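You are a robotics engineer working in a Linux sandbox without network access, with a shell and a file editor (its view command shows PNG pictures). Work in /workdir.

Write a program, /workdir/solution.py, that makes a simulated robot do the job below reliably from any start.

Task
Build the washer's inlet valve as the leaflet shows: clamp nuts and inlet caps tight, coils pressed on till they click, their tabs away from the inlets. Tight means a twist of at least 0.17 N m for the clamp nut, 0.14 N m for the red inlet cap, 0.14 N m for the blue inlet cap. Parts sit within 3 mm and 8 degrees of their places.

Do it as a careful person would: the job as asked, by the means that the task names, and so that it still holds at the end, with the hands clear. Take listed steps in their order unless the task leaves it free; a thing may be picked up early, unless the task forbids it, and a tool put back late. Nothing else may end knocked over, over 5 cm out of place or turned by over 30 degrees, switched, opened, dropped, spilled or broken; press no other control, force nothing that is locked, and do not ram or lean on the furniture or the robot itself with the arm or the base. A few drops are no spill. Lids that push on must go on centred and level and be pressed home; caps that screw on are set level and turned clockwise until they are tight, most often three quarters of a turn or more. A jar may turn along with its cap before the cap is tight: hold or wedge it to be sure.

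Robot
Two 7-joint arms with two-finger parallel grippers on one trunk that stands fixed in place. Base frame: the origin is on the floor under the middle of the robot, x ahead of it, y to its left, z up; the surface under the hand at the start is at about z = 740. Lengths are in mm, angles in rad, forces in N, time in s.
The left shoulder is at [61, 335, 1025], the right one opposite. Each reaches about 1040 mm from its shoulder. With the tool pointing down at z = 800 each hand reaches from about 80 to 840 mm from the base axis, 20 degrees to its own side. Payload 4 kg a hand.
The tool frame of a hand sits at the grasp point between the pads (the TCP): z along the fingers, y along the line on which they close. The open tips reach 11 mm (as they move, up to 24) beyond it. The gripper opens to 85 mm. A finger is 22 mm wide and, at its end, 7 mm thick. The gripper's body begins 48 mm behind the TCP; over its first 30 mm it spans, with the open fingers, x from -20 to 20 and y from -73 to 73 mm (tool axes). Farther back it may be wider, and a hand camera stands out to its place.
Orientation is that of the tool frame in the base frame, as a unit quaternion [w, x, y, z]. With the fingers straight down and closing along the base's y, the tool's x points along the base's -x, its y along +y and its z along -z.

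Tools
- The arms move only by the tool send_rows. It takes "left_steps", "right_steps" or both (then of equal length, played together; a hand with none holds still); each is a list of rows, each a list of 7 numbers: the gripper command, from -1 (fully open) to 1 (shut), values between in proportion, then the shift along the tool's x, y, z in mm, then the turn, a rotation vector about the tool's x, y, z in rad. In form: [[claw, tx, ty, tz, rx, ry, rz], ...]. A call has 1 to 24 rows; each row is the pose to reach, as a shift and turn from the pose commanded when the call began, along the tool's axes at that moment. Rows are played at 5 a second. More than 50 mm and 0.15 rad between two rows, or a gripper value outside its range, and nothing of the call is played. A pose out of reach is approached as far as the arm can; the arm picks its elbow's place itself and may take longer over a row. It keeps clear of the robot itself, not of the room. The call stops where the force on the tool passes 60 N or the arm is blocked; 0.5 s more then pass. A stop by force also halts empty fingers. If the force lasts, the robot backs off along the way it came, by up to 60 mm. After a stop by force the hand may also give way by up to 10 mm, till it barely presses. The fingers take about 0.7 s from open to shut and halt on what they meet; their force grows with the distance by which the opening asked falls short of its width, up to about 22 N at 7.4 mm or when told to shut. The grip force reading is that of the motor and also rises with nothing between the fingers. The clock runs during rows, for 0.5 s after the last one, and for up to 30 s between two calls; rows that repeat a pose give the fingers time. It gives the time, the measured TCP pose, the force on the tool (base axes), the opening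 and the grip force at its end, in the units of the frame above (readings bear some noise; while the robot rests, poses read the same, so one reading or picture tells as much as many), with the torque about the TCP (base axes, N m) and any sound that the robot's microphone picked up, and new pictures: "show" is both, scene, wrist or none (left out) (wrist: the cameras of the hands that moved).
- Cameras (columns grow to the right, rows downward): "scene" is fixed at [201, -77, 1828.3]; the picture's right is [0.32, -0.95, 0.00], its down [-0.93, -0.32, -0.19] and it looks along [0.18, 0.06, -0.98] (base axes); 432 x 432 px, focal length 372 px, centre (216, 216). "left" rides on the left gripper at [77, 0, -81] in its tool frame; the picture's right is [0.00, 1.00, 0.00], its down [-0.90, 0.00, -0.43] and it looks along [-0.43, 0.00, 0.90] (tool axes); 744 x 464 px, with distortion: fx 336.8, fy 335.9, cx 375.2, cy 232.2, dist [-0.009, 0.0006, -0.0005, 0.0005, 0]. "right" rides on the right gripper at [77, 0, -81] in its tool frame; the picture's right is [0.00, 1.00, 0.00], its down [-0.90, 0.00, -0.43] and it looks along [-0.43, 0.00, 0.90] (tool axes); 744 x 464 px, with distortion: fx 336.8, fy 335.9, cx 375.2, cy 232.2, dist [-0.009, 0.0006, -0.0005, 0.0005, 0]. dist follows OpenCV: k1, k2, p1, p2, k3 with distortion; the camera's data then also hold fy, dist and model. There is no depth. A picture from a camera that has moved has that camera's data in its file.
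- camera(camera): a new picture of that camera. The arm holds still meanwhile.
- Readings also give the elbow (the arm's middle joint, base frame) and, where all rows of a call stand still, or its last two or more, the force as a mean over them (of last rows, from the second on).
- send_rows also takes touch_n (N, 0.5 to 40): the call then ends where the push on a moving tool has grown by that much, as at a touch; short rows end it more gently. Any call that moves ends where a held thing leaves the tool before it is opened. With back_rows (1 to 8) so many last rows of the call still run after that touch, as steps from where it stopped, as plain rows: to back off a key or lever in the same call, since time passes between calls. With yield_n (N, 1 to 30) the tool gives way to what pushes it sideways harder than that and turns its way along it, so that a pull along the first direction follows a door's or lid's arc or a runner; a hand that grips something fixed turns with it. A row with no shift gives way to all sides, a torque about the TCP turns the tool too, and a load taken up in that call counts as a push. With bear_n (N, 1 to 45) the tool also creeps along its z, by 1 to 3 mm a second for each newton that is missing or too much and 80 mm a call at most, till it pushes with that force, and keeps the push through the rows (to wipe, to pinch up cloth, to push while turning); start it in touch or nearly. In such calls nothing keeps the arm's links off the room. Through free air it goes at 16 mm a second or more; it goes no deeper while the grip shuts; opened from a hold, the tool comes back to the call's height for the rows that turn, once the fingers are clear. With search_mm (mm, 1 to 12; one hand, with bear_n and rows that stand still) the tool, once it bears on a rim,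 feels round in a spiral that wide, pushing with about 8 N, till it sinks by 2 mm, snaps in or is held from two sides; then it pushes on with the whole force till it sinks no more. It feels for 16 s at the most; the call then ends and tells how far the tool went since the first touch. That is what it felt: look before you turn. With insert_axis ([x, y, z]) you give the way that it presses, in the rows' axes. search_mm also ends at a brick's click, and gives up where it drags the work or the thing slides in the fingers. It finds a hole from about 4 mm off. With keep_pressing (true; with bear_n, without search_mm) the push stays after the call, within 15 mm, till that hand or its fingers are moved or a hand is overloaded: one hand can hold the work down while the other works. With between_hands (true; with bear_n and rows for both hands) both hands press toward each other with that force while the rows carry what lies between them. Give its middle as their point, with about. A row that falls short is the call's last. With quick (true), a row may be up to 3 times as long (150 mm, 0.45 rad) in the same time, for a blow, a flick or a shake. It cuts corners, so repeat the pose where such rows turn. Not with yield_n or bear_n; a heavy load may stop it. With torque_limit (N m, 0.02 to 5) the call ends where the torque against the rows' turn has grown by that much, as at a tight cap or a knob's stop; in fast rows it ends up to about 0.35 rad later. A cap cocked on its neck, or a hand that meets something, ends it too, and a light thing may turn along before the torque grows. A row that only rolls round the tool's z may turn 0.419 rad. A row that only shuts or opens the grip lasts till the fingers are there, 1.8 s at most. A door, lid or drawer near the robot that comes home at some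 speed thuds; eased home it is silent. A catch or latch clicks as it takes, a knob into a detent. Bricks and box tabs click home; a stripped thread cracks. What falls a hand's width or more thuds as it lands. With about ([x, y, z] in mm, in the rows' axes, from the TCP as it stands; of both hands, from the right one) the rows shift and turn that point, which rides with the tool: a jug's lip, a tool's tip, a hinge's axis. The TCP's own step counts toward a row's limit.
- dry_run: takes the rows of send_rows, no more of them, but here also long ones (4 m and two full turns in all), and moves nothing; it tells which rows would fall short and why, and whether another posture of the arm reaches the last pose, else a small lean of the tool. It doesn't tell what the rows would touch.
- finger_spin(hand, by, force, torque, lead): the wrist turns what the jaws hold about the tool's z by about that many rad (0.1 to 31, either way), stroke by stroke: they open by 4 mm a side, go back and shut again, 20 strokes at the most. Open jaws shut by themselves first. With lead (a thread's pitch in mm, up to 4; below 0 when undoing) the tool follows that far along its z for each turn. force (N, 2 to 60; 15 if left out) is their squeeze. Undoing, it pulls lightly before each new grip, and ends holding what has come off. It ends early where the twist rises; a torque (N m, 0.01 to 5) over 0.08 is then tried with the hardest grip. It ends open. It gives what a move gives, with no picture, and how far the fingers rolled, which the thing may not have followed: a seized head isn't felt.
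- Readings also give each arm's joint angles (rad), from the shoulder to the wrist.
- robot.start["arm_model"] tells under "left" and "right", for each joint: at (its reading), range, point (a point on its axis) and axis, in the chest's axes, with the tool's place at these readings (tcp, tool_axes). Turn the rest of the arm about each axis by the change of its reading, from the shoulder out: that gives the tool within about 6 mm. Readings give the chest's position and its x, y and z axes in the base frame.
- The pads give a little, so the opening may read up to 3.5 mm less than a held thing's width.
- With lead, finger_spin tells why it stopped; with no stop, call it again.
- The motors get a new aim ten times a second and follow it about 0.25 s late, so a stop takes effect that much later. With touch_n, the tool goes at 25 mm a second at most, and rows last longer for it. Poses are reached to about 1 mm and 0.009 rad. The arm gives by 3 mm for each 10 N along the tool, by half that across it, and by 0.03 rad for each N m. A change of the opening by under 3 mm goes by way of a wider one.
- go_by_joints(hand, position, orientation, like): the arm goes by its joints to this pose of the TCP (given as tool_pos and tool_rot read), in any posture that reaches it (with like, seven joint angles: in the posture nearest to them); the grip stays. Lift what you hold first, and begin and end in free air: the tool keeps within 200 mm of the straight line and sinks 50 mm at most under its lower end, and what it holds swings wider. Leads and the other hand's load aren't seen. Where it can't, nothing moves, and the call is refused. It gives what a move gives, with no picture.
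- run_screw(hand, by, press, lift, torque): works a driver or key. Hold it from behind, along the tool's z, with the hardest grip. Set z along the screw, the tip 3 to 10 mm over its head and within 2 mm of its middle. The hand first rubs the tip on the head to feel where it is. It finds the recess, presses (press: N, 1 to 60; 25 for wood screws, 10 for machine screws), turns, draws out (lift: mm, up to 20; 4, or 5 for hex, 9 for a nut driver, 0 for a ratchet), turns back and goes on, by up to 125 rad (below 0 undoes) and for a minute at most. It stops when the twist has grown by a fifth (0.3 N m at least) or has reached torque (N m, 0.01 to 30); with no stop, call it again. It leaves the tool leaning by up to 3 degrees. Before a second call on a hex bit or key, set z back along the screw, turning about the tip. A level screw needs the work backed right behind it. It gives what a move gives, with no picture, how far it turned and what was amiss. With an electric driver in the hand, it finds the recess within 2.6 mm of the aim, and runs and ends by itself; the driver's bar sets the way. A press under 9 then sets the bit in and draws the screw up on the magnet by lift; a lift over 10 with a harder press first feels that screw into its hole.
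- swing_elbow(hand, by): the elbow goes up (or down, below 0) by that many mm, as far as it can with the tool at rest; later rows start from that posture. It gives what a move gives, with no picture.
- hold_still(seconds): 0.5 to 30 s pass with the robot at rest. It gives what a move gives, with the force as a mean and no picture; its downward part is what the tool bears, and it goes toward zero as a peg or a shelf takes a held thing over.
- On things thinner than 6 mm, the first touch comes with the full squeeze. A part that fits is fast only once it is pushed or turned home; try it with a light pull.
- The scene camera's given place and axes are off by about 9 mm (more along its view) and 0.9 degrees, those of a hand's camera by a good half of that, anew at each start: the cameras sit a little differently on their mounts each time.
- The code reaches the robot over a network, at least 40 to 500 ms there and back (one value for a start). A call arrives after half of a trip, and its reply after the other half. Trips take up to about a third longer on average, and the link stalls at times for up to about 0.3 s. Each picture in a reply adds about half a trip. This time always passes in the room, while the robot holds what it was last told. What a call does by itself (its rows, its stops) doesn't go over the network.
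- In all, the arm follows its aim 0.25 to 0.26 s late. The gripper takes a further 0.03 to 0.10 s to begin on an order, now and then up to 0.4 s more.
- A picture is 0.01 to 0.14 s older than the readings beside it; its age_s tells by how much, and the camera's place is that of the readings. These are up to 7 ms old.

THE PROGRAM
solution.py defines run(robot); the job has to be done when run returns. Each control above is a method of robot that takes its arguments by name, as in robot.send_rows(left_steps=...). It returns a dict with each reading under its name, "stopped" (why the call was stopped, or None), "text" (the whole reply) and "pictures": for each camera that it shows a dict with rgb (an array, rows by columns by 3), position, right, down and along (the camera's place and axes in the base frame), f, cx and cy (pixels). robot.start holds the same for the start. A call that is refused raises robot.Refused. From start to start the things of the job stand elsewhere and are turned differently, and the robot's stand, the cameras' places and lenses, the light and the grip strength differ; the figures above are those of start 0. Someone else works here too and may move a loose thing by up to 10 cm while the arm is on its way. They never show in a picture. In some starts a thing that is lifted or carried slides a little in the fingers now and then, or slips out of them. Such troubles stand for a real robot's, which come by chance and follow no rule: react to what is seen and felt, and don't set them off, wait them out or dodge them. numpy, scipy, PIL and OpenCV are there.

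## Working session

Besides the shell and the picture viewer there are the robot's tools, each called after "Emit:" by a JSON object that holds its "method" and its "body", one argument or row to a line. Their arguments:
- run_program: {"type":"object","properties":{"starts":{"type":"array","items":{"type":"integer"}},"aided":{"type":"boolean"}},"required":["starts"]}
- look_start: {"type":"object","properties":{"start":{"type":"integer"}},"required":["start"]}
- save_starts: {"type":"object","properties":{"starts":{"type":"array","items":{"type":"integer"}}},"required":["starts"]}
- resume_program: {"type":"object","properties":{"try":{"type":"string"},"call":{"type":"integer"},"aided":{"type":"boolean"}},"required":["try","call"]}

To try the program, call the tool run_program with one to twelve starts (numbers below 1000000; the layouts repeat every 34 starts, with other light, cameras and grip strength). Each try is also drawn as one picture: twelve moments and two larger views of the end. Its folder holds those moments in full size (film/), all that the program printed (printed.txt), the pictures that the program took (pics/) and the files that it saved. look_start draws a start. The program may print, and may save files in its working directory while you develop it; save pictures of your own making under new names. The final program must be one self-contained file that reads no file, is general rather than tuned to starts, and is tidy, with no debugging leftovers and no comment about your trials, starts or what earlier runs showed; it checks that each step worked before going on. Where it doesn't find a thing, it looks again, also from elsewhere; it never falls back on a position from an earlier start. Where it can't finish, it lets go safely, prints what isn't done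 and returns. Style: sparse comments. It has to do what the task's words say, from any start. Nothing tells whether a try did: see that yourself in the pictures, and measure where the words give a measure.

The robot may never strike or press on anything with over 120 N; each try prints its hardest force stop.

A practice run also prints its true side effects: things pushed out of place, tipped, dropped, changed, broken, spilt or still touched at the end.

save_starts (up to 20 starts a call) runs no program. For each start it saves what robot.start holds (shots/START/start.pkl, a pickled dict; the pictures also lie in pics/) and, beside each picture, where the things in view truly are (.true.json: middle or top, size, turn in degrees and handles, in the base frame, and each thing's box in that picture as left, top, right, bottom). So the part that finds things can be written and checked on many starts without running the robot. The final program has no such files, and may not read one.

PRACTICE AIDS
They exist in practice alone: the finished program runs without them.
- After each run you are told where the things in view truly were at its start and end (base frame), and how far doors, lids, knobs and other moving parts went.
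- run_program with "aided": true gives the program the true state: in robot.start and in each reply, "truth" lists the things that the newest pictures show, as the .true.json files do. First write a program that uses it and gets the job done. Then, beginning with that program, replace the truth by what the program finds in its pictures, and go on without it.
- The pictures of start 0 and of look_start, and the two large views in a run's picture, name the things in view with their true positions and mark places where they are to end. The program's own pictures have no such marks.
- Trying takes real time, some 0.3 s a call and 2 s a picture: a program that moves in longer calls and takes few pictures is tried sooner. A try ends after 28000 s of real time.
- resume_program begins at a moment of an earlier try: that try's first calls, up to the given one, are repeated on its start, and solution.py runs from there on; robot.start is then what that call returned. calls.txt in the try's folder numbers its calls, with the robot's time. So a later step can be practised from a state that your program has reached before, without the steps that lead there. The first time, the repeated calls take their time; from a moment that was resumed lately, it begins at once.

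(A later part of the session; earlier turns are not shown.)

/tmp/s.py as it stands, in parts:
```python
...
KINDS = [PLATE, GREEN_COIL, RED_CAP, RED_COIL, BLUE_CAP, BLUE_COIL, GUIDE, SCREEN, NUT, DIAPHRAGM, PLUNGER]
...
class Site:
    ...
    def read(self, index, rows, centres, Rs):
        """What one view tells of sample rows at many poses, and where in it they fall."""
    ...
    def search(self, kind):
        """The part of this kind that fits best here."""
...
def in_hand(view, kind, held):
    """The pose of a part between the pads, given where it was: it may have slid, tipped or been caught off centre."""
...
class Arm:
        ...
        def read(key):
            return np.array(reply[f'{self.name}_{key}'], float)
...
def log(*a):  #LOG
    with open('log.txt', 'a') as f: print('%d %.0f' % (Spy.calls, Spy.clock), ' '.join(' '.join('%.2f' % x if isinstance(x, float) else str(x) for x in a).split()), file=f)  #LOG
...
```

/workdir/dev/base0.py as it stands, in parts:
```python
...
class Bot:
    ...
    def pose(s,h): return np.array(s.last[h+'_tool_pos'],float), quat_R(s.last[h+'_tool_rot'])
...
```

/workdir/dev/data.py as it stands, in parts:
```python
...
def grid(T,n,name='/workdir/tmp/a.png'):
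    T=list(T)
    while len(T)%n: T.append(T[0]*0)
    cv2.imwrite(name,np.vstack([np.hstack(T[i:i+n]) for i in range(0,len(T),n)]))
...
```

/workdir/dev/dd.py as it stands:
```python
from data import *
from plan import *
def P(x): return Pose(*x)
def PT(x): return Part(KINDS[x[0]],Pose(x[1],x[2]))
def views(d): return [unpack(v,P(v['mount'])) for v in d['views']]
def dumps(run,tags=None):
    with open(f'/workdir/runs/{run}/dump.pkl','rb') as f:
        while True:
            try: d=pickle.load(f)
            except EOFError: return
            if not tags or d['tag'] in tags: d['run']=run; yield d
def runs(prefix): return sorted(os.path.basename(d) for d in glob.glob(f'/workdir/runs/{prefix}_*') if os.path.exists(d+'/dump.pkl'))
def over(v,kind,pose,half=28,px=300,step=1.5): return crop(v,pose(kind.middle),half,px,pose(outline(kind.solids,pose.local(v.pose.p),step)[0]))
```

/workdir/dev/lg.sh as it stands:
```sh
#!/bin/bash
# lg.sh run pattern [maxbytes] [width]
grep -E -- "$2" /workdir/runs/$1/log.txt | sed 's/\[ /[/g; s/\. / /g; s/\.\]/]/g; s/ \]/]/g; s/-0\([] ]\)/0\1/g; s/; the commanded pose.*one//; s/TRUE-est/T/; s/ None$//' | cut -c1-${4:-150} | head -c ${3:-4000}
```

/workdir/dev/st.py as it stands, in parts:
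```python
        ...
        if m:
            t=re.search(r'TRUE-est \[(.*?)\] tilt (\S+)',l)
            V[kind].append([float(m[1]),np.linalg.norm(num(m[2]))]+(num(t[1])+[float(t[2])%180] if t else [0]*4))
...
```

Emit:
{"method": "run_program", "body": {
  "starts": [3,12,13,14,15,16,17,18,19,20],
  "aided": true
}}

```text
start 3: the program ran to its end; ended at 1782 s after 777 calls; force stops 0; side effects: none; picture: runs/019_start3/film.png
truly, at the start (base frame, mm): rubber diaphragm middle [493.0, 275.0, 758.0], turned 148.0 degrees; steel plunger middle [464.0, 339.0, 764.0], turned -177.0 degrees; plunger guide middle [734.0, 283.0, 762.0], turned -115.0 degrees; rubber diaphragm middle [680.0, 262.0, 758.0], turned 86.0 degrees; steel plunger middle [359.0, 276.0, 752.0], turned 160.0 degrees; plunger guide middle [563.0, 411.0, 752.0], turned -14.0 degrees; rubber diaphragm middle [491.0, 231.0, 758.0], turned -169.0 degrees; steel plunger middle [524.0, 229.0, 764.0], turned -25.0 degrees; plunger guide middle [684.0, 216.0, 774.0], turned 74.0 degrees; retainer plate middle [440.0, 10.0, 758.0], turned -90.0 degrees; filter screen middle [701.0, -225.0, 752.0], turned 159.0 degrees; filter screen middle [588.0, -144.0, 764.0], turned 82.0 degrees; red solenoid coil middle [604.0, -403.0, 753.0], turned 122.0 degrees; green solenoid coil middle [495.0, -194.0, 765.0], turned -30.0 degrees; blue solenoid coil middle [366.0, -301.0, 753.0], turned 98.0 degrees; clamp nut middle [735.0, -316.0, 750.0], turned -4.0 degrees
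truly, at the end (base frame, mm): retainer plate middle [611.0, 11.0, 804.0], turned -90.0 degrees; filter screen middle [553.0, -29.0, 798.0], turned 144.0 degrees; filter screen middle [552.0, 50.0, 798.0], turned 81.0 degrees; red solenoid coil middle [616.0, 58.0, 824.0], turned -91.0 degrees; green solenoid coil middle [616.0, 10.0, 824.0], turned -90.0 degrees; blue solenoid coil middle [616.0, -38.0, 824.0], turned -91.0 degrees; clamp nut middle [610.0, -85.0, 820.0], turned 2.0 degrees; red inlet cap middle [552.0, 50.0, 800.0], turned 119.0 degrees; clamp nut middle [610.0, 105.0, 820.0], turned -98.0 degrees; blue inlet cap middle [552.0, -30.0, 800.0], turned 132.0 degrees
Setback with the clamp nut: the clamp nut is no longer where it was seen
The valve is built.

start 12: the program ran to its end; ended at 2214 s after 1458 calls; force stops 0; side effects: none; picture: runs/019_start12/film.png
truly, at the start (base frame, mm): rubber diaphragm middle [452.0, 253.0, 758.0], turned -4.0 degrees; steel plunger middle [459.0, 317.0, 764.0], turned 18.0 degrees; plunger guide middle [738.0, 189.0, 774.0], turned 174.0 degrees; rubber diaphragm middle [549.0, 252.0, 758.0], turned 38.0 degrees; steel plunger middle [541.0, 54.0, 764.0], turned -150.0 degrees; plunger guide middle [493.0, 160.0, 774.0], turned -73.0 degrees; rubber diaphragm middle [540.0, 113.0, 758.0], turned 12.0 degrees; steel plunger middle [530.0, -47.0, 764.0], turned 140.0 degrees; plunger guide middle [719.0, 353.0, 774.0], turned -134.0 degrees; retainer plate middle [490.0, 10.0, 758.0], turned -90.0 degrees; filter screen middle [572.0, -247.0, 764.0], turned -123.0 degrees; filter screen middle [734.0, -224.0, 764.0], turned 86.0 degrees; red solenoid coil middle [771.0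, -161.0, 753.0], turned -84.0 degrees; green solenoid coil middle [757.0, -320.0, 758.0], turned -2.0 degrees; blue solenoid coil middle [787.0, -238.0, 753.0], turned -127.0 degrees; clamp nut middle [563.0, -366.0, 752.0], turned 14.0 degrees
truly, at the end (base frame, mm): plunger guide middle [660.0, 58.0, 818.0], turned -129.0 degrees; plunger guide middle [660.0, 10.0, 818.0], turned 18.0 degrees; plunger guide middle [660.0, -38.0, 818.0], turned -101.0 degrees; retainer plate middle [660.0, 9.0, 804.0], turned -90.0 degrees; filter screen middle [602.0, 51.0, 798.0], turned -93.0 degrees; red solenoid coil middle [666.0, 58.0, 824.0], turned -90.0 degrees; green solenoid coil middle [666.0, 10.0, 824.0], turned -89.0 degrees; blue solenoid coil middle [666.0, -38.0, 824.0], turned -89.0 degrees; clamp nut middle [660.0, -85.0, 820.0], turned -172.0 degrees; red inlet cap middle [602.0, 50.0, 800.0], turned -120.0 degrees; clamp nut middle [660.0, 105.0, 820.0], turned 100.0 degrees; blue inlet cap middle [602.0, -30.0, 800.0], turned 165.0 degrees
Setback with the plunger guide: the plunger guide is no longer where it was seen
Setback with the retainer plate: stopped in row 7 (left hand): the held thing left the tool; the commanded pose is now the measured one
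Setback with the filter screen: the arm found no way there
Setback with the filter screen: the arm found no way there
Setback with the filter screen: the arm found no way there
Setback with the red inlet cap: the arm found no way there
The valve is built.

start 13: the program ran to its end; ended at 1900 s after 860 calls; force stops 0; side effects: none; picture: runs/019_start13/film.png
truly, at the start (base frame, mm): rubber diaphragm middle [571.0, 202.0, 758.0], turned -165.0 degrees; steel plunger middle [392.0, 235.0, 764.0], turned -122.0 degrees; plunger guide middle [349.0, 354.0, 762.0], turned 177.0 degrees; rubber diaphragm middle [308.0, 249.0, 758.0], turned 123.0 degrees; steel plunger middle [496.0, 232.0, 764.0], turned -133.0 degrees; plunger guide middle [449.0, 340.0, 762.0], turned 166.0 degrees; rubber diaphragm middle [579.0, -40.0, 758.0], turned 67.0 degrees; steel plunger middle [456.0, 99.0, 764.0], turned 25.0 degrees; plunger guide middle [505.0, 340.0, 762.0], turned 18.0 degrees; retainer plate middle [337.0, -68.0, 758.0], turned 98.0 degrees; filter screen middle [407.0, -450.0, 752.0], turned -144.0 degrees; filter screen middle [579.0, -109.0, 764.0], turned 79.0 degrees; red solenoid coil middle [627.0, -303.0, 753.0], turned 32.0 degrees; green solenoid coil middle [341.0, -287.0, 765.0], turned -60.0 degrees; blue solenoid coil middle [616.0, -212.0, 753.0], turned 109.0 degrees; clamp nut middle [270.0, -328.0, 752.0], turned -88.0 degrees
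truly, at the end (base frame, mm): plunger guide middle [510.0, -88.0, 818.0], turned 133.0 degrees; plunger guide middle [510.0, -40.0, 818.0], turned 120.0 degrees; plunger guide middle [510.0, 8.0, 818.0], turned 110.0 degrees; retainer plate middle [510.0, -40.0, 804.0], turned 90.0 degrees; filter screen middle [452.0, 1.0, 798.0], turned 124.0 degrees; red solenoid coil middle [516.0, 8.0, 824.0], turned -90.0 degrees; green solenoid coil middle [516.0, -40.0, 824.0], turned -89.0 degrees; blue solenoid coil middle [516.0, -88.0, 824.0], turned -89.0 degrees; clamp nut middle [510.0, -135.0, 820.0], turned -65.0 degrees; red inlet cap middle [452.0, 0.0, 800.0], turned 64.0 degrees; clamp nut middle [510.0, 55.0, 820.0], turned 86.0 degrees; blue inlet cap middle [452.0, -80.0, 800.0], turned -18.0 degrees
Setback with the plunger guide: stopped in row 12 (left hand): the held thing left the tool; the commanded pose is now the measured one
Setback with the clamp nut: the arm found no way there
The valve is built.

start 14: the program ran to its end; ended at 2270 s after 1023 calls; force stops 0; side effects: none; picture: runs/019_start14/film.png
truly, at the start (base frame, mm): rubber diaphragm middle [604.0, 457.0, 758.0], turned 39.0 degrees; steel plunger middle [468.0, 501.0, 752.0], turned 21.0 degrees; plunger guide middle [739.0, 189.0, 774.0], turned -134.0 degrees; rubber diaphragm middle [771.0, 471.0, 746.0], turned 69.0 degrees; steel plunger middle [501.0, 159.0, 764.0], turned -17.0 degrees; plunger guide middle [509.0, 296.0, 774.0], turned -104.0 degrees; rubber diaphragm middle [760.0, 63.0, 746.0], turned 84.0 degrees; steel plunger middle [507.0, 408.0, 764.0], turned 47.0 degrees; plunger guide middle [510.0, 516.0, 752.0], turned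 -39.0 degrees; retainer plate middle [525.0, -66.0, 758.0], turned -92.0 degrees; filter screen middle [602.0, -74.0, 764.0], turned -135.0 degrees; filter screen middle [470.0, 31.0, 764.0], turned -15.0 degrees; red solenoid coil middle [652.0, -274.0, 753.0], turned 4.0 degrees; green solenoid coil middle [406.0, -34.0, 753.0], turned 89.0 degrees; blue solenoid coil middle [690.0, -164.0, 765.0], turned -174.0 degrees; clamp nut middle [635.0, -133.0, 762.0], turned 20.0 degrees
truly, at the end (base frame, mm): plunger guide middle [660.0, 159.0, 818.0], turned -120.0 degrees; plunger guide middle [660.0, 111.0, 818.0], turned -120.0 degrees; plunger guide middle [660.0, 62.0, 818.0], turned 132.0 degrees; retainer plate middle [659.0, 111.0, 804.0], turned 90.0 degrees; filter screen middle [603.0, 70.0, 798.0], turned 165.0 degrees; red solenoid coil middle [666.0, 158.0, 824.0], turned -90.0 degrees; green solenoid coil middle [666.0, 110.0, 824.0], turned -90.0 degrees; blue solenoid coil middle [666.0, 62.0, 824.0], turned -90.0 degrees; clamp nut middle [660.0, 205.0, 820.0], turned 6.0 degrees; red inlet cap middle [602.0, 150.0, 800.0], turned 3.0 degrees; clamp nut middle [660.0, 15.0, 820.0], turned -130.0 degrees; blue inlet cap middle [602.0, 70.0, 800.0], turned -48.0 degrees
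Setback with the red coil: stopped in row 9 (right hand): the held thing left the tool; the commanded pose is now the measured one
The valve is built.

start 15: the program ran to its end; ended at 2363 s after 1277 calls; force stops 0; side effects: none; picture: runs/019_start15/film.png
truly, at the start (base frame, mm): rubber diaphragm middle [591.0, 401.0, 746.0], turned 10.0 degrees; steel plunger middle [261.0, 75.0, 752.0], turned -143.0 degrees; plunger guide middle [588.0, 337.0, 774.0], turned 9.0 degrees; rubber diaphragm middle [268.0, -39.0, 746.0], turned 27.0 degrees; steel plunger middle [576.0, -14.0, 764.0], turned 146.0 degrees; plunger guide middle [269.0, 206.0, 767.0], turned 56.0 degrees; rubber diaphragm middle [265.0, 23.0, 746.0], turned -8.0 degrees; steel plunger middle [357.0, 168.0, 764.0], turned 59.0 degrees; plunger guide middle [356.0, 266.0, 774.0], turned -63.0 degrees; retainer plate middle [341.0, 33.0, 758.0], turned -86.0 degrees; filter screen middle [587.0, -79.0, 764.0], turned 70.0 degrees; filter screen middle [371.0, -185.0, 764.0], turned -27.0 degrees; red solenoid coil middle [585.0, -147.0, 765.0], turned 161.0 degrees; green solenoid coil middle [530.0, -367.0, 753.0], turned 104.0 degrees; blue solenoid coil middle [613.0, 124.0, 756.0], turned 81.0 degrees; clamp nut middle [339.0, -349.0, 751.0], turned -149.0 degrees
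truly, at the end (base frame, mm): plunger guide middle [511.0, 11.0, 818.0], turned 9.0 degrees; plunger guide middle [511.0, -37.0, 818.0], turned 8.0 degrees; plunger guide middle [511.0, 58.0, 818.0], turned -49.0 degrees; retainer plate middle [511.0, 11.0, 804.0], turned -90.0 degrees; filter screen middle [453.0, 50.0, 798.0], turned 161.0 degrees; filter screen middle [452.0, -30.0, 798.0], turned -44.0 degrees; red solenoid coil middle [516.0, 58.0, 824.0], turned -90.0 degrees; green solenoid coil middle [516.0, 10.0, 824.0], turned -90.0 degrees; blue solenoid coil middle [516.0, -38.0, 824.0], turned -89.0 degrees; clamp nut middle [510.0, -85.0, 820.0], turned 5.0 degrees; red inlet cap middle [452.0, 50.0, 800.0], turned -115.0 degrees; clamp nut middle [510.0, 105.0, 820.0], turned -25.0 degrees; blue inlet cap middle [452.0, -30.0, 800.0], turned 138.0 degrees
Setback with the diaphragm: the diaphragm does not go home
Setback with the diaphragm: the diaphragm does not go home
Setback with the clamp nut: the clamp nut does not go home
Setback with the clamp nut: stopped in row 2 (right hand): the held thing left the tool; the commanded pose is now the measured one
Setback with the green coil: stopped in row 8 (right hand): the held thing left the tool; the commanded pose is now the measured one
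Setback with the filter screen: the filter screen does not go home
Setback with the red inlet cap: the red inlet cap is no longer where it was seen
The valve is built.

start 16: the program ran to its end; ended at 2344 s after 1098 calls; force stops 0; side effects: none; picture: runs/019_start16/film.png
truly, at the start (base frame, mm): rubber diaphragm middle [419.0, 48.0, 746.0], turned -153.0 degrees; steel plunger middle [444.0, 197.0, 764.0], turned 103.0 degrees; plunger guide middle [514.0, 385.0, 762.0], turned 152.0 degrees; rubber diaphragm middle [523.0, 184.0, 758.0], turned 159.0 degrees; steel plunger middle [606.0, 384.0, 752.0], turned -144.0 degrees; plunger guide middle [479.0, 313.0, 774.0], turned -13.0 degrees; rubber diaphragm middle [417.0, -105.0, 746.0], turned -9.0 degrees; steel plunger middle [782.0, 320.0, 752.0], turned 51.0 degrees; plunger guide middle [620.0, 196.0, 774.0], turned -98.0 degrees; retainer plate middle [490.0, 10.0, 758.0], turned -90.0 degrees; filter screen middle [523.0, -258.0, 764.0], turned 77.0 degrees; filter screen middle [684.0, -210.0, 764.0], turned 119.0 degrees; red solenoid coil middle [471.0, -363.0, 753.0], turned 30.0 degrees; green solenoid coil middle [734.0, -371.0, 756.0], turned 10.0 degrees; blue solenoid coil middle [776.0, 36.0, 756.0], turned 93.0 degrees; clamp nut middle [549.0, -384.0, 750.0], turned 177.0 degrees
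truly, at the end (base frame, mm): plunger guide middle [660.0, 10.0, 818.0], turned -42.0 degrees; plunger guide middle [660.0, 58.0, 818.0], turned -38.0 degrees; retainer plate middle [660.0, 11.0, 804.0], turned -90.0 degrees; red solenoid coil middle [666.0, 58.0, 824.0], turned -90.0 degrees; green solenoid coil middle [666.0, 10.0, 824.0], turned -90.0 degrees; blue solenoid coil middle [666.0, -38.0, 824.0], turned -89.0 degrees; clamp nut middle [660.0, -85.0, 820.0], turned 73.0 degrees; red inlet cap middle [602.0, 50.0, 800.0], turned 133.0 degrees; clamp nut middle [660.0, 105.0, 820.0], turned -135.0 degrees; blue inlet cap middle [602.0, -30.0, 800.0], turned -72.0 degrees
Setback with the plunger guide: something is in the way on the mat
Setback with the green coil: the green coil was not caught as meant
Setback with the green coil: the green coil was not caught as meant
Setback with the green coil: the arm fell short
The valve is built.

start 17: the program ran to its end; ended at 2520 s after 1373 calls; force stops 0; side effects: valve coil hot on the floor; picture: runs/019_start17/film.png
truly, at the start (base frame, mm): rubber diaphragm middle [508.0, 271.0, 758.0], turned -78.0 degrees; steel plunger middle [565.0, 443.0, 752.0], turned 18.0 degrees; plunger guide middle [629.0, 430.0, 762.0], turned 95.0 degrees; rubber diaphragm middle [371.0, 262.0, 746.0], turned -172.0 degrees; steel plunger middle [507.0, 461.0, 752.0], turned 150.0 degrees; plunger guide middle [649.0, 210.0, 774.0], turned -178.0 degrees; rubber diaphragm middle [422.0, 420.0, 752.0], turned -8.0 degrees; steel plunger middle [702.0, 283.0, 752.0], turned 32.0 degrees; plunger guide middle [409.0, 369.0, 774.0], turned 84.0 degrees; retainer plate middle [447.0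, 66.0, 758.0], turned -73.0 degrees; filter screen middle [647.0, -346.0, 752.0], turned 80.0 degrees; filter screen middle [709.0, -57.0, 752.0], turned 36.0 degrees; red solenoid coil middle [366.0, -194.0, 756.0], turned 71.0 degrees; green solenoid coil middle [394.0, -305.0, 759.0], turned -92.0 degrees; blue solenoid coil middle [675.0, -135.0, 765.0], turned -10.0 degrees; clamp nut middle [505.0, -205.0, 762.0], turned -163.0 degrees
truly, at the end (base frame, mm): plunger guide middle [611.0, 12.0, 818.0], turned 65.0 degrees; plunger guide middle [610.0, 109.0, 818.0], turned -162.0 degrees; plunger guide middle [611.0, 61.0, 818.0], turned 70.0 degrees; retainer plate middle [611.0, 61.0, 804.0], turned -90.0 degrees; filter screen middle [647.0, -346.0, 752.0], turned 80.0 degrees; red solenoid coil middle [-201.0, -1111.0, 13.0], turned -72.0 degrees; green solenoid coil middle [395.0, -306.0, 758.0], turned -96.0 degrees; clamp nut middle [610.0, 155.0, 820.0], turned -115.0 degrees; red inlet cap middle [467.0, -255.0, 768.0], turned 162.0 degrees; clamp nut middle [610.0, -35.0, 820.0], turned 123.0 degrees; blue inlet cap middle [689.0, -233.0, 768.0], turned 35.0 degrees
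Setback with the diaphragm: the diaphragm is no longer where it was seen
Setback with the plunger: stopped in row 12 (left hand): the held thing left the tool; the commanded pose is now the measured one
Setback with the red coil: stopped in row 7 (right hand): the held thing left the tool; the commanded pose is now the measured one
Setback with the red coil: no red coil is to be seen
Setback with the red coil: no red coil is to be seen
Setback with the red coil: no red coil is to be seen
Setback with the red coil: no red coil is to be seen
Setback with the red coil: no red coil is to be seen
Setback with the red coil: no red coil is to be seen
Setback with the red coil: no red coil is to be seen
Setback with the red coil: no red coil is to be seen
Not done: red coil, green coil, blue coil, filter screen, filter screen, red inlet cap, blue inlet cap

start 18: the program ran to its end; ended at 1090 s after 619 calls; force stops 0; side effects: none; picture: runs/019_start18/film.png
truly, at the start (base frame, mm): rubber diaphragm middle [479.0, 319.0, 758.0], turned 178.0 degrees; steel plunger middle [398.0, 104.0, 764.0], turned -20.0 degrees; plunger guide middle [305.0, 356.0, 774.0], turned -130.0 degrees; rubber diaphragm middle [503.0, 196.0, 758.0], turned 174.0 degrees; steel plunger middle [271.0, 310.0, 744.0], turned -90.0 degrees; plunger guide middle [557.0, 383.0, 762.0], turned -178.0 degrees; rubber diaphragm middle [315.0, 193.0, 758.0], turned -11.0 degrees; steel plunger middle [361.0, 395.0, 752.0], turned -79.0 degrees; plunger guide middle [427.0, 393.0, 762.0], turned -153.0 degrees; retainer plate middle [335.0, 46.0, 758.0], turned 101.0 degrees; filter screen middle [320.0, -284.0, 764.0], turned 79.0 degrees; filter screen middle [378.0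, -177.0, 764.0], turned -69.0 degrees; red solenoid coil middle [607.0, -112.0, 753.0], turned 150.0 degrees; green solenoid coil middle [582.0, -372.0, 753.0], turned 99.0 degrees; blue solenoid coil middle [545.0, -254.0, 765.0], turned -87.0 degrees; clamp nut middle [273.0, -239.0, 750.0], turned 21.0 degrees
truly, at the end (base frame, mm): rubber diaphragm middle [510.0, -38.0, 798.0], turned 162.0 degrees; steel plunger middle [510.0, 59.0, 810.0], turned -43.0 degrees; plunger guide middle [361.0, 295.0, 774.0], turned -136.0 degrees; rubber diaphragm middle [510.0, 59.0, 798.0], turned -126.0 degrees; steel plunger middle [263.0, 322.0, 744.0], turned 82.0 degrees; plunger guide middle [557.0, 383.0, 762.0], turned -178.0 degrees; rubber diaphragm middle [510.0, 11.0, 798.0], turned -13.0 degrees; plunger guide middle [427.0, 393.0, 762.0], turned -153.0 degrees; retainer plate middle [335.0, 46.0, 758.0], turned 101.0 degrees; filter screen middle [320.0, -284.0, 764.0], turned 79.0 degrees; filter screen middle [378.0, -177.0, 764.0], turned -69.0 degrees; red solenoid coil middle [607.0, -112.0, 753.0], turned 150.0 degrees; green solenoid coil middle [582.0, -372.0, 753.0], turned 99.0 degrees; blue solenoid coil middle [545.0, -254.0, 765.0], turned -87.0 degrees; clamp nut middle [273.0, -239.0, 750.0], turned 21.0 degrees; red inlet cap middle [321.0, -181.0, 768.0], turned 90.0 degrees
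Setback with the plunger: the plunger was not caught as meant
Setback with the plunger: stopped in row 3 (left hand): the held thing left the tool; the commanded pose is now the measured one
Setback with the plunger: the plunger gives the fingers no hold
Setback with the plunger: the plunger gives the fingers no hold
Setback with the plunger: the plunger gives the fingers no hold
Setback with the plunger: the plunger is no longer where it was seen
Setback with the plunger: the plunger is no longer where it was seen
Setback with the plunger: the plunger gives the fingers no hold
Setback with the plunger: the plunger is no longer where it was seen
Not done: plunger, plunger guide, plunger guide, plunger guide, retainer plate, clamp nut, clamp nut, red coil, green coil, blue coil, filter screen, filter screen, red inlet cap, blue inlet cap

start 19: the program ran to its end; ended at 2411 s after 1015 calls; force stops 0; side effects: none; picture: runs/019_start19/film.png
truly, at the start (base frame, mm): rubber diaphragm middle [698.0, 141.0, 752.0], turned 115.0 degrees; steel plunger middle [548.0, 289.0, 764.0], turned 11.0 degrees; plunger guide middle [709.0, 216.0, 762.0], turned 154.0 degrees; rubber diaphragm middle [380.0, 322.0, 752.0], turned 118.0 degrees; steel plunger middle [728.0, 54.0, 752.0], turned -129.0 degrees; plunger guide middle [491.0, 419.0, 752.0], turned -148.0 degrees; rubber diaphragm middle [569.0, 372.0, 752.0], turned 178.0 degrees; steel plunger middle [536.0, 232.0, 764.0], turned -27.0 degrees; plunger guide middle [619.0, 420.0, 762.0], turned 81.0 degrees; retainer plate middle [482.0, 38.0, 758.0], turned -92.0 degrees; filter screen middle [366.0, 70.0, 751.0], turned 85.0 degrees; filter screen middle [478.0, -324.0, 764.0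], turned 173.0 degrees; red solenoid coil middle [684.0, -229.0, 765.0], turned 15.0 degrees; green solenoid coil middle [377.0, -126.0, 761.0], turned -130.0 degrees; blue solenoid coil middle [530.0, -300.0, 765.0], turned -179.0 degrees; clamp nut middle [586.0, -189.0, 762.0], turned -43.0 degrees
truly, at the end (base frame, mm): plunger guide middle [610.0, 59.0, 818.0], turned 153.0 degrees; plunger guide middle [611.0, -37.0, 818.0], turned 162.0 degrees; plunger guide middle [610.0, 10.0, 818.0], turned 80.0 degrees; retainer plate middle [611.0, 11.0, 804.0], turned 90.0 degrees; filter screen middle [553.0, 50.0, 798.0], turned 84.0 degrees; red solenoid coil middle [616.0, 58.0, 824.0], turned -90.0 degrees; green solenoid coil middle [616.0, 10.0, 824.0], turned -90.0 degrees; blue solenoid coil middle [616.0, -38.0, 824.0], turned -91.0 degrees; clamp nut middle [610.0, 105.0, 820.0], turned -55.0 degrees; red inlet cap middle [552.0, 50.0, 800.0], turned -78.0 degrees; blue inlet cap middle [552.0, -30.0, 800.0], turned 49.0 degrees
Setback with the filter screen: the filter screen is no longer where it was seen
The valve is built.

start 20: the program ran to its end; ended at 1652 s after 845 calls; force stops 0; side effects: none; picture: runs/019_start20/film.png
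truly, at the start (base frame, mm): rubber diaphragm middle [621.0, 179.0, 746.0], turned -60.0 degrees; steel plunger middle [583.0, 35.0, 764.0], turned -107.0 degrees; plunger guide middle [388.0, 282.0, 762.0], turned -173.0 degrees; rubber diaphragm middle [275.0, 165.0, 746.0], turned 118.0 degrees; steel plunger middle [465.0, 238.0, 764.0], turned -107.0 degrees; plunger guide middle [556.0, 237.0, 774.0], turned 74.0 degrees; rubber diaphragm middle [289.0, 306.0, 746.0], turned 148.0 degrees; steel plunger middle [496.0, 214.0, 764.0], turned 143.0 degrees; plunger guide middle [517.0, 292.0, 762.0], turned 74.0 degrees; retainer plate middle [311.0, -49.0, 758.0], turned -110.0 degrees; filter screen middle [354.0, -496.0, 752.0], turned 109.0 degrees; filter screen middle [494.0, -271.0, 764.0], turned 180.0 degrees; red solenoid coil middle [614.0, -248.0, 753.0], turned -151.0 degrees; green solenoid coil middle [517.0, -434.0, 765.0], turned 12.0 degrees; blue solenoid coil middle [371.0, -363.0, 765.0], turned 171.0 degrees; clamp nut middle [565.0, -477.0, 750.0], turned -73.0 degrees
truly, at the end (base frame, mm): retainer plate middle [510.0, -90.0, 804.0], turned 90.0 degrees; red solenoid coil middle [516.0, -42.0, 824.0], turned -90.0 degrees; green solenoid coil middle [516.0, -90.0, 824.0], turned -89.0 degrees; blue solenoid coil middle [516.0, -138.0, 824.0], turned -90.0 degrees; clamp nut middle [510.0, -185.0, 820.0], turned -84.0 degrees; red inlet cap middle [452.0, -50.0, 800.0], turned 87.0 degrees; clamp nut middle [510.0, 5.0, 820.0], turned 79.0 degrees; blue inlet cap middle [452.0, -130.0, 800.0], turned 47.0 degrees
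Setback with the green coil: the green coil is no longer where it was seen
Setback with the green coil: the green coil is no longer where it was seen
Setback with the green coil: the green coil is no longer where it was seen
Setback with the green coil: the green coil is no longer where it was seen
Setback with the green coil: the green coil is no longer where it was seen
Setback with the green coil: the green coil is no longer where it was seen
The valve is built.
```

```bash
cd /workdir/dev; n=$(grep -n '== seat 12' ../runs/019_start17/log.txt | cut -d: -f1); sed -n "$n,$((n+12))p" ../runs/019_start17/log.txt | sed 's/\[ /[/g; s/\. / /g; s/\.\]/]/g; s/; the commanded pose.*one//; s/TRUE-est/T/' | cut -c1-170; echo; n=$(grep -n '== seat 5' ../runs/019_start18/log.txt | cut -d: -f1); sed -n "$n,$((n+40))p" ../runs/019_start18/log.txt | sed 's/\[ /[/g; s/\. / /g; s/\.\]/]/g; s/; the commanded pose.*one//; s/TRUE-est/T/' | cut -c1-150; grep -h 'left the tool' ../runs/01[69]_*/log.txt | grep -c SETBACK; grep -h BUG ../runs/019*/log.txt | head -3
```

```text
565 1376 == seat 12 red coil
575 1395 measure red coil [-214.6 -256.6 5.6] tilt 21 sc 981 fit 0.49 lead 80 last 0.47 shift [0.3 -0.2 -0.5] T [-0.4 0.2 0.8] tilt 21
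579 1405 grasp right gap 29.20 of 30.00 err [0.9 0.3 0.8] lean 9 F [-0.2 0 0.5] rest 0
582 1410 ! send_rows stopped in row 7 (right hand): the held thing left the tool thud, thud, thud
582 1410 SETBACK stopped in row 7 (right hand): the held thing left the tool
593 1427 seek
669 1513 survey 24 6 of 7 MB 259
669 1513 SETBACK no red coil is to be seen
745 1617 survey 24 6 of 7 MB 259
745 1617 SETBACK no red coil is to be seen
824 1724 survey 24 6 of 7 MB 291
824 1724 SETBACK no red coil is to be seen
902 1835 survey 24 6 of 7 MB 291

242 413 == seat 5 plunger
254 439 measure plunger [-216 301.6 -7.8] tilt 88 sc 101 fit 0.22 lead 0 last 0.31 shift [-1.1 -1.6 1.7] T [0.8 -1.6 -0.7] tilt 90
258 450 grasp right gap 0.00 of 8.00 err [1.5 1.5 4.1] lean 5 F [0.1 -0.4 4.5] rest 90
259 452 SETBACK the plunger was not caught as meant
271 473 seek plunger [-214.2 312.2 -9.1] tilt 87 sc 127 fit 0.27 lead 3
284 504 measure plunger [-214.4 307.9 -11.6] tilt 89 sc 110 fit 0.23 lead 1 last 0.34 shift [-0.3 -4.3 -2.4] T [0.3 -0 3.1] tilt 90
292 521 measure plunger guide [-181 345.7 20.8] tilt 0 sc 1169 fit 0.69 lead 1140 last 0.66 shift [-0 -0.2 -0.6] T [-0.2 0.2 0.8] tilt 0
296 532 grasp left gap 12.60 of 13.00 err [0.7 -0.8 1.4] lean 15 F [0.3 -0.4 0.9] rest 0
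300 536 held plunger guide share 0.78 shift [-0.4 0 0 ] [-0 -0 -0] gap 12.60 T [0.3 0 0.9] tilt 0
308 549 set down plunger guide left -0.30 [-126 284.6 -0.3]
316 562 measure plunger [-212.9 310.6 -7.6] tilt 84 sc 90 fit 0.20 lead 2 last 0.16 shift [1.5 2.7 4 ] T [-1.2 -2.7 -0.9] tilt 90
319 568 measure plunger [-212.9 310.6 -8 ] tilt 87 sc 98 fit 0.22 lead 3 last 0.23 shift [0.1 -0.1 -0.5] T [-1.3 -2.6 -0.4] tilt 90
323 578 grasp left gap 7.70 of 8.00 err [-1.8 -0.5 -0.1] lean 18 F [0.6 0.9 0 ] rest 90
326 582 ! send_rows stopped in row 3 (left hand): the held thing left the tool
326 582 SETBACK stopped in row 3 (left hand): the held thing left the tool
337 600 seek plunger [-222.9 316.5 -8.5] tilt 87 sc 98 fit 0.21 lead 2
347 620 measure plunger [-223.3 313.8 -11.4] tilt 91 sc 127 fit 0.27 lead 0 last 0.14 shift [-0.3 -2.7 -2.9] T [0.1 -1.9 2.9] tilt 90
347 620 SETBACK the plunger gives the fingers no hold
358 640 seek plunger [-223 315.5 -9.4] tilt 88 sc 102 fit 0.22 lead 3
368 660 measure plunger [-223.1 313.8 -11.6] tilt 91 sc 140 fit 0.29 lead 0 last 0.19 shift [-0.1 -1.7 -2.2] T [-0.1 -1.9 3.2] tilt 90
368 660 SETBACK the plunger gives the fingers no hold
445 744 survey 24 14 of 14 MB 299
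454 787 seek plunger [-223.5 315.8 -9.5] tilt 88 sc 117 fit 0.25 lead 1
460 801 measure plunger [-68 38.1 9.3] tilt 131 sc 40 fit 0.17 lead 1 last 0.17 shift [-0.1 10 1.6] T [91.8 10.7 48.3] tilt 0
464 812 measure plunger [-68.4 37.6 8 ] tilt 74 sc 43 fit 0.14 lead 1 last 0.08 shift [-0.4 -0.5 -1.3] T [92.1 11.2 49.6] tilt 0
464 812 SETBACK the plunger gives the fingers no hold
474 829 seek plunger [-236.3 155.2 -0.4] tilt 0 sc 99 fit 0.23 lead 1
484 854 measure plunger [-246.4 159.9 -5.1] tilt 112 sc -76 fit -0.19 lead 3 last -0.24 shift [-10.1 4.7 -4.7] T [23.3 152 -3.4] tilt 90
484 854 SETBACK the plunger is no longer where it was seen
496 878 seek plunger [-66.7 42.8 6.3] tilt 46 sc 54 fit 0.12 lead 1
502 890 measure plunger [-63.6 28.9 11.1] tilt 144 sc -20 fit -0.20 lead 0 last -0.22 shift [3.1 -13.9 4.8] T [87.3 19.9 46.5] tilt 0
502 890 SETBACK the plunger is no longer where it was seen
579 977 survey 24 14 of 14 MB 340
588 1023 seek plunger [-67.9 40 7.7] tilt 84 sc 28 fit 0.09 lead 6
594 1034 measure plunger [-67.9 33.8 7.9] tilt 52 sc 47 fit 0.20 lead 0 last 0.20 shift [-0.1 -6.2 0.2] T [91.7 15 49.6] tilt 0
594 1034 SETBACK the plunger gives the fingers no hold
604 1050 seek plunger [-235.3 153.8 4.3] tilt 0 sc 93 fit 0.22 lead 1
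615 1079 measure plunger [-243.9 165.4 -0.5] tilt 22 sc -75 fit -0.20 lead 1 last -0.14 shift [-8.6 11.6 -4.8] T [20.8 146.5 -7.9] tilt 90
615 1079 SETBACK the plunger is no longer where it was seen
619 1090 end 213.73 MB 340
11
```

```bash
cd /workdir/dev && grep -h sharpen ../runs/019*/log.txt | cut -c1-100 | head -20; python3 st.py 019
```

```text
67 84 sharpen right [ 0.1 0.1 -0.8] 0.23 [-0.3 -0.5 0.5] 0.73
106 120 sharpen left [ 0.1 0. -0.5] -0.16 [ 0. -0.3 0.4] 0.72
66 95 sharpen right [-0.1 0.1 -0.2] 0.34 [-0.3 -0.2 0.2] 0.70
105 138 sharpen left [-0.1 0. 0.5] 0.10 [-0.1 0.4 -0.5] 0.64
66 98 sharpen right [-0.1 0.3 -0.3] -0.06 [0.1 0. 0.1] 0.67
105 143 sharpen left [-0. -0.2 0. ] 0.12 [-0.5 0.3 -0.2] 0.73
66 80 sharpen right [-0.1 -0.5 -0.1] 0.14 [-0.2 0.1 -0.1] 0.75
105 112 sharpen left [ 0. 0. -0.5] 0.04 [-0. -0.1 0.2] 0.74
67 87 sharpen right [ 0. 0.1 -0.8] -0.00 [ 0. -0.4 0.6] 0.74
106 123 sharpen left [-0. -0.1 0.3] 0.47 [-0.8 -0. -0.2] 0.67
83 156 sharpen right [-0. 0.2 0.1] -0.15 [ 0.6 -0.1 -0.2] 0.72
121 198 sharpen left [-0.1 0.1 -0.3] 0.54 [-0.9 0.1 0. ] 0.72
69 117 sharpen right [0.2 0. 0. ] 0.25 [-0.5 -0. -0.2] 0.74
107 156 sharpen left [-0.1 -0.1 -0.1] -0.02 [ 0. 0.4 -0. ] 0.68
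66 105 sharpen right [ 0.1 0.1 -0.1] 0.29 [-0.3 0.1 -0.1] 0.73
104 148 sharpen left [ 0. -0.3 0. ] 0.20 [-0.4 0.1 -0.1] 0.70
67 81 sharpen right [ 0.1 -0. -1. ] -0.53 [ 1.2 -0.2 0.6] 0.68
106 115 sharpen left [ 0.1 0. -1.2] -0.32 [ 0.6 -0.6 0.8] 0.72
67 93 sharpen right [-0. 0.2 0.1] -0.30 [ 0.3 0.1 -0.4] 0.69
106 134 sharpen left [ 0.1 -0.1 -0.2] -0.23 [ 0.4 0.1 -0.1] 0.71
diaphragm 30 share [0.64 0.66 0.72] off 0.7 T xy 1.2 z -0.5 0.7 tilt 0.0 touch [-0.5   0.15  4.05  6.2 ] search 12 feel []
plunger 29 share [0.72 0.76 0.81] off 1.3 T xy 1.6 z -0.0 1.1 tilt 0.0 touch [-0.7   0.3   3.66  4.7 ] search 7 feel (-4.32, 0.03)
guide 27 share [0.58 0.66 0.76] off 1.3 T xy 1.7 z 0.9 1.8 tilt 0.0 touch [-0.1   0.5   7.14  8.3 ] search 1 feel (-4.97, 0.66)
plate 9 share [0.77 0.78 0.88] off 1.6 T xy 1.5 z -0.7 0.5 tilt 0.0 touch [-1.7  0.   7.6 24. ] search 0 feel (-5.39, -5.39)
nut 18 share [0.77 0.83 0.89] off 0.7 T xy 501.4 z -69.9 0.6 tilt 7.0 touch [-0.8   0.2   3.39  4.4 ] search 7 feel []
coil 24 share [0.79 0.79 0.82] off 0.6 T xy 0.5 z -0.1 0.8 tilt 0.0 touch [ 0.    1.4  17.44 26.9 ] search 0 feel (-4.63, -4.63)
screen 16 share [0.74 0.78 0.82] off 1.1 T xy 1.3 z -0.2 0.7 tilt 0.0 touch [-0.4   1.7  11.34 12.  ] search 7 feel (-0.04, -0.04)
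cap 16 share [0.71 0.72 0.78] off 1.0 T xy 80.3 z -0.6 0.3 tilt 0.0 touch [-0.1   0.1   0.65  7.4 ] search 0 feel []
nut [(37.5, 1.1), (37.6, 0.6), (37.7, 0.5), (37.7, 0.6), (37.9, -1.3), (37.9, 0.9), (37.9, 1.0), (37.9, 1.3), (37.9, 1.3), (37.9, 1.4), (38.0, -1.4), (38.0, -1.2), (38.0, -0.6), (38.0, -0.1), (38.0, 1.1), (38.1, 1.0), (41.7, 0.2), (54.6, -1.1)]
cap [(14.9, -0.1), (15.1, -0.3), (15.1, -0.2), (15.1, -0.1), (15.1, 0.9), (15.2, 2.3), (15.3, 0.0), (15.4, -1.4), (15.4, -0.1), (15.4, 0.7), (15.4, 0.8), (15.4, 1.0), (15.4, 1.0), (15.4, 1.6), (15.6, 0.1), (15.6, 1.0)]
```

```bash
cd /workdir/dev && cat > slips.py <<'E'
import re,sys,glob
for f in sorted(sum((glob.glob(f'/workdir/runs/{a}_*/log.txt') for a in sys.argv[1:]),[])):
    L=open(f).read().split('\n')
    for i,l in enumerate(L):
        if 'SETBACK' in l and ('left the tool' in l or 'slipped out' in l):
            m=[x for x in L[:i] if ' measure ' in x][-1]; g=[x for x in L[:i] if ' grasp ' in x][-1]
            nx=[x for x in L[i:] if ' seek' in x or ' feel ' in x][:2]
            c=lambda x:re.sub(r'\s+',' ',re.sub(r' sc .*','',x.split(' ',2)[2]))
            print(f.split('/')[-2],c(m)[8:],'rest',g.split()[-1],'|',re.search(r'row \d+|slipped',l)[0],L[i-1].split('tool')[-1].replace('None','')[-20:],'|',*map(c,nx))
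E
python3 slips.py 016 019; head -c 600 ../runs/019_start17/calls.txt; ls ../runs/019_start17
```

```text
016_start2 clamp nut [ 129.1 -173.9 -2.3] tilt 0 rest 0 | slipped 0.1 -0.1 0.2] rest 0 | seek clamp nut [ 128.7 -174.4 -2.3] tilt 0 feel clamp nut 0.03
016_start2 clamp nut [ 66.9 -219.5 9.9] tilt 0 rest None | row 11 ow the measured one  | feel clamp nut -4.46 seek clamp nut [ 14.7 -154.2 9. ] tilt 178
016_start2 green coil [ 62.1 -380.5 1.4] tilt 0 rest 0 | row 12 ow the measured one  | seek green coil [ -55.4 -311.4 15.6] tilt 80 feel filter screen 0.53
016_start9 diaphragm [-223.9 223.7 -5.7] tilt 1 rest None | row 13 ow the measured one  | feel diaphragm -5.06 seek diaphragm [-56.2 77.3 25.6] tilt 93
019_start12 retainer plate [-145.6 -0.1 5.9] tilt 2 rest None | row 7 ow the measured one  | feel retainer plate -5.39 seek retainer plate [-145.6 -1.2 6. ] tilt 0
019_start13 plunger guide [ 19.1 380.1 8.9] tilt 0 rest None | row 12 ow the measured one  | feel plunger guide -4.97 seek plunger guide [ 21.1 311.7 21.4] tilt 0
019_start14 red coil [ 16. -390.1 1. ] tilt 0 rest 0 | row 9 ow the measured one  | seek red coil [ 8.8 -395.6 1. ] tilt 0
019_start15 clamp nut [-146.8 -359.7 -1.4] tilt 7 rest 0 | row 2 ow the measured one  | seek clamp nut [-137. -380. -0.2] tilt 91 feel green coil -4.63
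019_start15 green coil [ 49.9 -376.1 1. ] tilt 0 rest None | row 8 ow the measured one  | feel green coil -4.63 seek green coil [ 95.2 -410.9 2.8] tilt 90
019_start17 plunger [-21.3 383.6 -1.5] tilt 7 rest None | row 12 he measured one thud | feel plunger -4.32 seek plunger [-11.3 308. 11.6] tilt 0
019_start17 red coil [-214.6 -256.6 5.6] tilt 21 rest 0 | row 7 one thud, thud, thud | seek
019_start18 plunger [-212.9 310.6 -8. ] tilt 87 rest 90 | row 3 ow the measured one  | seek plunger [-222.9 316.5 -8.5] tilt 87 seek plunger [-223. 315.5 -9.4] tilt 88
1 8.1 s send_rows
2 11.6 s send_rows
3 15.1 s send_rows
4 15.5 s dry_run
5 19.6 s send_rows
6 20.0 s camera
7 20.6 s dry_run
8 23.8 s send_rows
9 24.2 s camera
10 24.8 s dry_run
11 29.3 s send_rows
12 29.7 s camera
13 30.4 s dry_run
14 34.1 s send_rows
15 34.5 s camera
16 36.5 s dry_run
17 41.8 s send_rows
18 43.7 s send_rows
19 47.0 s go_by_joints
20 47.4 s dry_run
21 51.4 s send_rows
22 51.8 s camera
23 55.2 s go_by_joints
24 55.6 s dry_run
25 58.7 s send_rows
26 59.1 s camera
27 62.5 s go_by_joints
28 62.9 s dry_run
29 67.6 s send_rows
30 68.0 s camera
31 71.3 s go_by_joints
32 71.8 s dry_rcalls.txt
dump.pkl
film
film.png
log.txt
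pics
printed.txt
solution.py
```

```bash
cd /workdir/dev && cat > seg.sh <<'E'
#!/bin/bash
# seg.sh run regex before after [width] [nth]
n=$(grep -n -E -- "$2" /workdir/runs/$1/log.txt | sed -n "${6:-1}p" | cut -d: -f1)
sed -n "$((n-$3)),$((n+$4))p" /workdir/runs/$1/log.txt | sed 's/\[ /[/g; s/\. / /g; s/\.\]/]/g; s/ \]/]/g; s/; the commanded pose.*one//; s/TRUE-est/T/; s/ None$//' | cut -c1-${5:-140}
E
chmod +x seg.sh; for s in 3 12 13 14 15 16 17 18 19 20; do echo -n "$s:$(grep -c search_mm ../runs/019_start$s/log.txt) "; done; echo; ./seg.sh 019_start15 'does not go home' 24 0; echo; ./seg.sh 019_start15 'screen does not go home' 12 0
```

```text
3:0 12:4 13:0 14:0 15:21 16:1 17:2 18:1 19:4 20:1 
29 48 leaflet [180.6 135.8 -12] 0.80 0.6105233
66 80 sharpen right [-0.1 -0.5 -0.1] 0.14 [-0.2 0.1 -0.1] 0.75
105 112 sharpen left [0 0 -0.5] 0.04 [-0 -0.1 0.2] 0.74
105 112 survey 24 19 of 19 MB 294
105 112 == seat 0 diaphragm
113 154 measure diaphragm [-221.1 13.7 -5.9] tilt 2 sc 646 fit 0.51 lead 325 last 0.51 shift [-0 0.4 0.2] T [0.2 -0.8 -0.3] tilt 0
117 161 grasp right gap 23.30 of 23.80 err [0.4 -0.6 1.3] lean 0 F [0.6 0.8 -0.3] rest
122 169 held diaphragm share 0.59 shift [0 0 -3.6] [-0 -0 0] gap 23.30 T [-1 -0.7 -3.7] tilt 1
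130 176 touch diaphragm [1 -0.3 5.6] entry 3.20 F [-0.3 0 0.4]
131 178 press 5 {} [0.1 0.4 3.1] F [-1.6 -0.8 4.9]
132 180 press 5 {} [0.3 0.6 3.1] F [-1 -1 5.4]
133 185 ! send_rows stopped in row 6 (right hand): it sank and bears again, or is held from two sides
133 185 press 6 {'search_mm': 2.5} [-0.8 -0.5 3.2] F [0.1 0.3 0.3]
137 188 held diaphragm share 0.62 shift [0.3 0 0] [-0 -0 0] gap 23.30 T [-1.2 -0.4 -3.4] tilt 1
145 196 touch diaphragm [-0.4 1.1 4.1] entry 3.20 F [0.9 1.2 -0.3]
146 198 press 5 {} [-0.4 0.2 3.2] F [0.4 -0.2 4.4]
147 205 ! send_rows stopped in row 6 (right hand): it sank and bears again, or is held from two sides
147 205 press 6 {'search_mm': 2.5} [0.4 1.6 3.3] F [-0.2 0 0.8]
151 208 held diaphragm share 0.61 shift [-0 0 0] [-0 0 -0] gap 23.30 T [-1.3 -1 -3.1] tilt 1
159 216 touch diaphragm [0.8 -0.1 5.3] entry 3.20 F [0.1 1.2 0.3]
160 217 press 5 {} [0.6 0.4 2.9] F [-0.7 0.2 2]
161 219 press 5 {} [0.7 0.4 2.9] F [-1.6 0 3.8]
162 225 ! send_rows stopped in row 6 (right hand): it sank and bears again, or is held from two sides
162 225 press 6 {'search_mm': 2.5} [-0.1 -0.2 3.3] F [0.6 0.2 1]
163 227 SETBACK the diaphragm does not go home

1103 1954 ! send_rows stopped in row 6 (right hand): it sank and bears again, or is held from two sides
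1103 1954 press 6 {'search_mm': 2.5} [-0.5 0.6 3] F [1 -0.2 0.2]
1107 1956 held filter screen share 0.80 shift [-0.2 0 -0] [-0 0 -0] gap 6.80 T [-0.7 0 -2.6] tilt 1
1115 1965 touch filter screen [-0.2 -0.1 3.3] entry 11.00 F [-0.5 0.2 0.8]
1116 1967 press 5 {} [-0.3 -0.2 3.3] F [0.1 0 5.1]
1117 1974 ! send_rows stopped in row 6 (right hand): it sank and bears again, or is held from two sides
1117 1974 press 6 {'search_mm': 2.5} [-0.5 1.3 3.2] F [0.5 -0.6 -0.4]
1121 1977 held filter screen share 0.78 shift [0.2 0 0] [-0 -0 0] gap 6.80 T [-1 -0.2 -2.4] tilt 0
1129 1986 touch filter screen [-1 0.4 2.9] entry 11.00 F [0.8 -0.4 0.8]
1130 1988 press 5 {} [-1 0.3 2.9] F [2 0.1 4.3]
1131 2000 ! send_rows stopped in row 6 (right hand): it sank and bears again, or is held from two sides
1131 2000 press 6 {'search_mm': 2.5} [-1.4 -0.4 3] F [0.4 0.8 -0.2]
1132 2002 SETBACK the filter screen does not go home
```

```bash
cd /workdir/dev && ./lg.sh 019_start15 'calibrate|held|SETBACK' 3800 110; cat > th.py <<'E'
from dd import *
T=[]
for a in sys.argv[1:]:
    r,c=a.split(':')
    for d in dumps(r,['held']):
        if d['call']==int(c):
            k=KINDS[d['kind']]; h=P(d['held']); v=views(d)[0]; q,s=in_hand(v,k,h)
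            T+=[over(v,k,v.tool@h,24,300),over(v,k,v.tool@q,24,300)]
grid(T,4)
E
python3 th.py 019_start15:122 019_start15:1107
```

```text
14 25 calibrate left [1.4 -0.9 0.7] [-5.5 -1.6 1.5] 0.77
29 48 calibrate right [1.7 -0.8 0.6] [5.6 7.5 1.7] 0.79
122 169 held diaphragm share 0.59 shift [0 0 -3.6] [0 0 0] gap 23.30 T [-1 -0.7 -3.7] tilt 1
133 185 ! send_rows stopped in row 6 (right hand): it sank and bears again, or is held from two sides
137 188 held diaphragm share 0.62 shift [0.3 0 0] [0 0 0] gap 23.30 T [-1.2 -0.4 -3.4] tilt 1
147 205 ! send_rows stopped in row 6 (right hand): it sank and bears again, or is held from two sides
151 208 held diaphragm share 0.61 shift [0 0 0] [0 0 0] gap 23.30 T [-1.3 -1 -3.1] tilt 1
162 225 ! send_rows stopped in row 6 (right hand): it sank and bears again, or is held from two sides
163 227 SETBACK the diaphragm does not go home
167 233 held diaphragm share 0.63 shift [0.1 0 0] [0 0 0] gap 23.00 T [-0.5 2.3 -3.2] tilt 1
195 276 held diaphragm share 0.57 shift [0 0 -3.6] [0 0 0] gap 23.10 T [-1 -0.8 -4.1] tilt 1
205 292 ! send_rows stopped in row 6 (right hand): it sank and bears again, or is held from two sides
210 312 held diaphragm share 0.62 shift [0.1 0 0] [0 0 0] gap 23.10 T [-1.9 -0.5 -4.4] tilt 2
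220 329 ! send_rows stopped in row 6 (right hand): it sank and bears again, or is held from two sides
224 332 held diaphragm share 0.62 shift [0.1 0 0] [0 0 0] gap 23.10 T [-1.4 -1 -4.6] tilt 2
234 350 ! send_rows stopped in row 6 (right hand): it sank and bears again, or is held from two sides
235 352 SETBACK the diaphragm does not go home
239 358 held diaphragm share 0.64 shift [0.2 0 0] [0 0 0] gap 23.10 T [0 2.2 -3.6] tilt 2
267 401 held diaphragm share 0.55 shift [-2.4 0 0] [0 0 0] gap 23.70 T [-0.4 0.8 0.2] tilt 3
277 418 ! send_rows stopped in row 6 (right hand): it sank and bears again, or is held from two sides
295 445 held diaphragm share 0.68 shift [-0.7 0 -0.8] [0 0 0] gap 24.00 T [-0.8 0.4 -0.6] tilt 2
325 486 held diaphragm share 0.75 shift [0 0 0] [0 0 0] gap 23.80 T [0.3 0.5 0.7] tilt 2
353 519 held plunger share 0.67 shift [0.7 0 0.2] [0 0 0] gap 8.10 T [-0.4 -0.1 0.6] tilt 0
382 569 held plunger share 0.62 shift [-0.7 0 -0.7] [0 0 0] gap 8.00 T [0.9 -0.7 0] tilt 0
411 605 held plunger share 0.65 shift [0.1 0 0] [0 0 0] gap 8.00 T [-0.4 0.3 1.2] tilt 0
440 640 held plunger guide share 0.87 shift [0.2 0 0] [0 0 0] gap 12.80 T [-0.3 -0.3 1] tilt 0
468 678 held plunger guide share 0.87 shift [-0.5 0 0] [0 0 0] gap 12.50 T [-0.2 -0.5 1] tilt 0
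513 739 held plunger guide share 0.76 shift [-0.7 0 -0.8] [0 0 0] gap 12.80 T [-0.6 0.9 0.1] tilt 1
541 780 held plunger guide share 0.86 shift [-0.3 0 0] [0 0 0] gap 13.00 T [0.3 -0.4 0.7] tilt 0
571 822 held retainer plate share 0.77 shift [-0.3 0 1.9] [0.5 0 0] gap 40.80 T [0.3 0.4 1.8] tilt 0
597 857 held clamp nut share 0.81 shift [0.7 0 0.2] [0 0 0] gap 23.70 T [-173.9 -453.8 -92] tilt 7
607 873 ! send_rows stopped in row 6 (right hand): it sank and bears again, or is held from two sides
611 876 held clamp nut share 0.73 shift [0 0 0] [0 0 0] gap 23.70 T [-173.8 -454.9 -95.7] tilt 7
621 893 ! send_rows stopped in row 6 (right hand): it sank and bears again, or is held from two sides
625 896 held clamp nut share 0.69 shift [0 0 0] [0 0 0] gap 23.70 T [-172.5 -453.8 -94.7] tilt 7
635 911 ! send_rows stopped in row 6 (right hand): it sank and bears again, or is held from two sides
636 913 SETBACK the clamp nut does not go home
640 916 held clamp nut share 0.78 shift [0.2 0 0] [0 0 0] gap 23.70 T [-190.5 -134 -73.6] tilt 7
668 960 held clamp nut share 0.80 shift [0 0 -2.3] [0 0 0] gap 23.70 T [-174.2 -453.7 -99] tilt 7
678 975 ! send_rows stopped in row 6 (right hand): it sank and bears again, or is held from two sides
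682 978 held clamp nut share 0.81 shift [0.1 0 0] [0 0 0] gap 23.70 T [-171.6 -454.2 -98.2] tilt 7
692 1002 ! send_rows stopped in row 6 (right hand): it san
```

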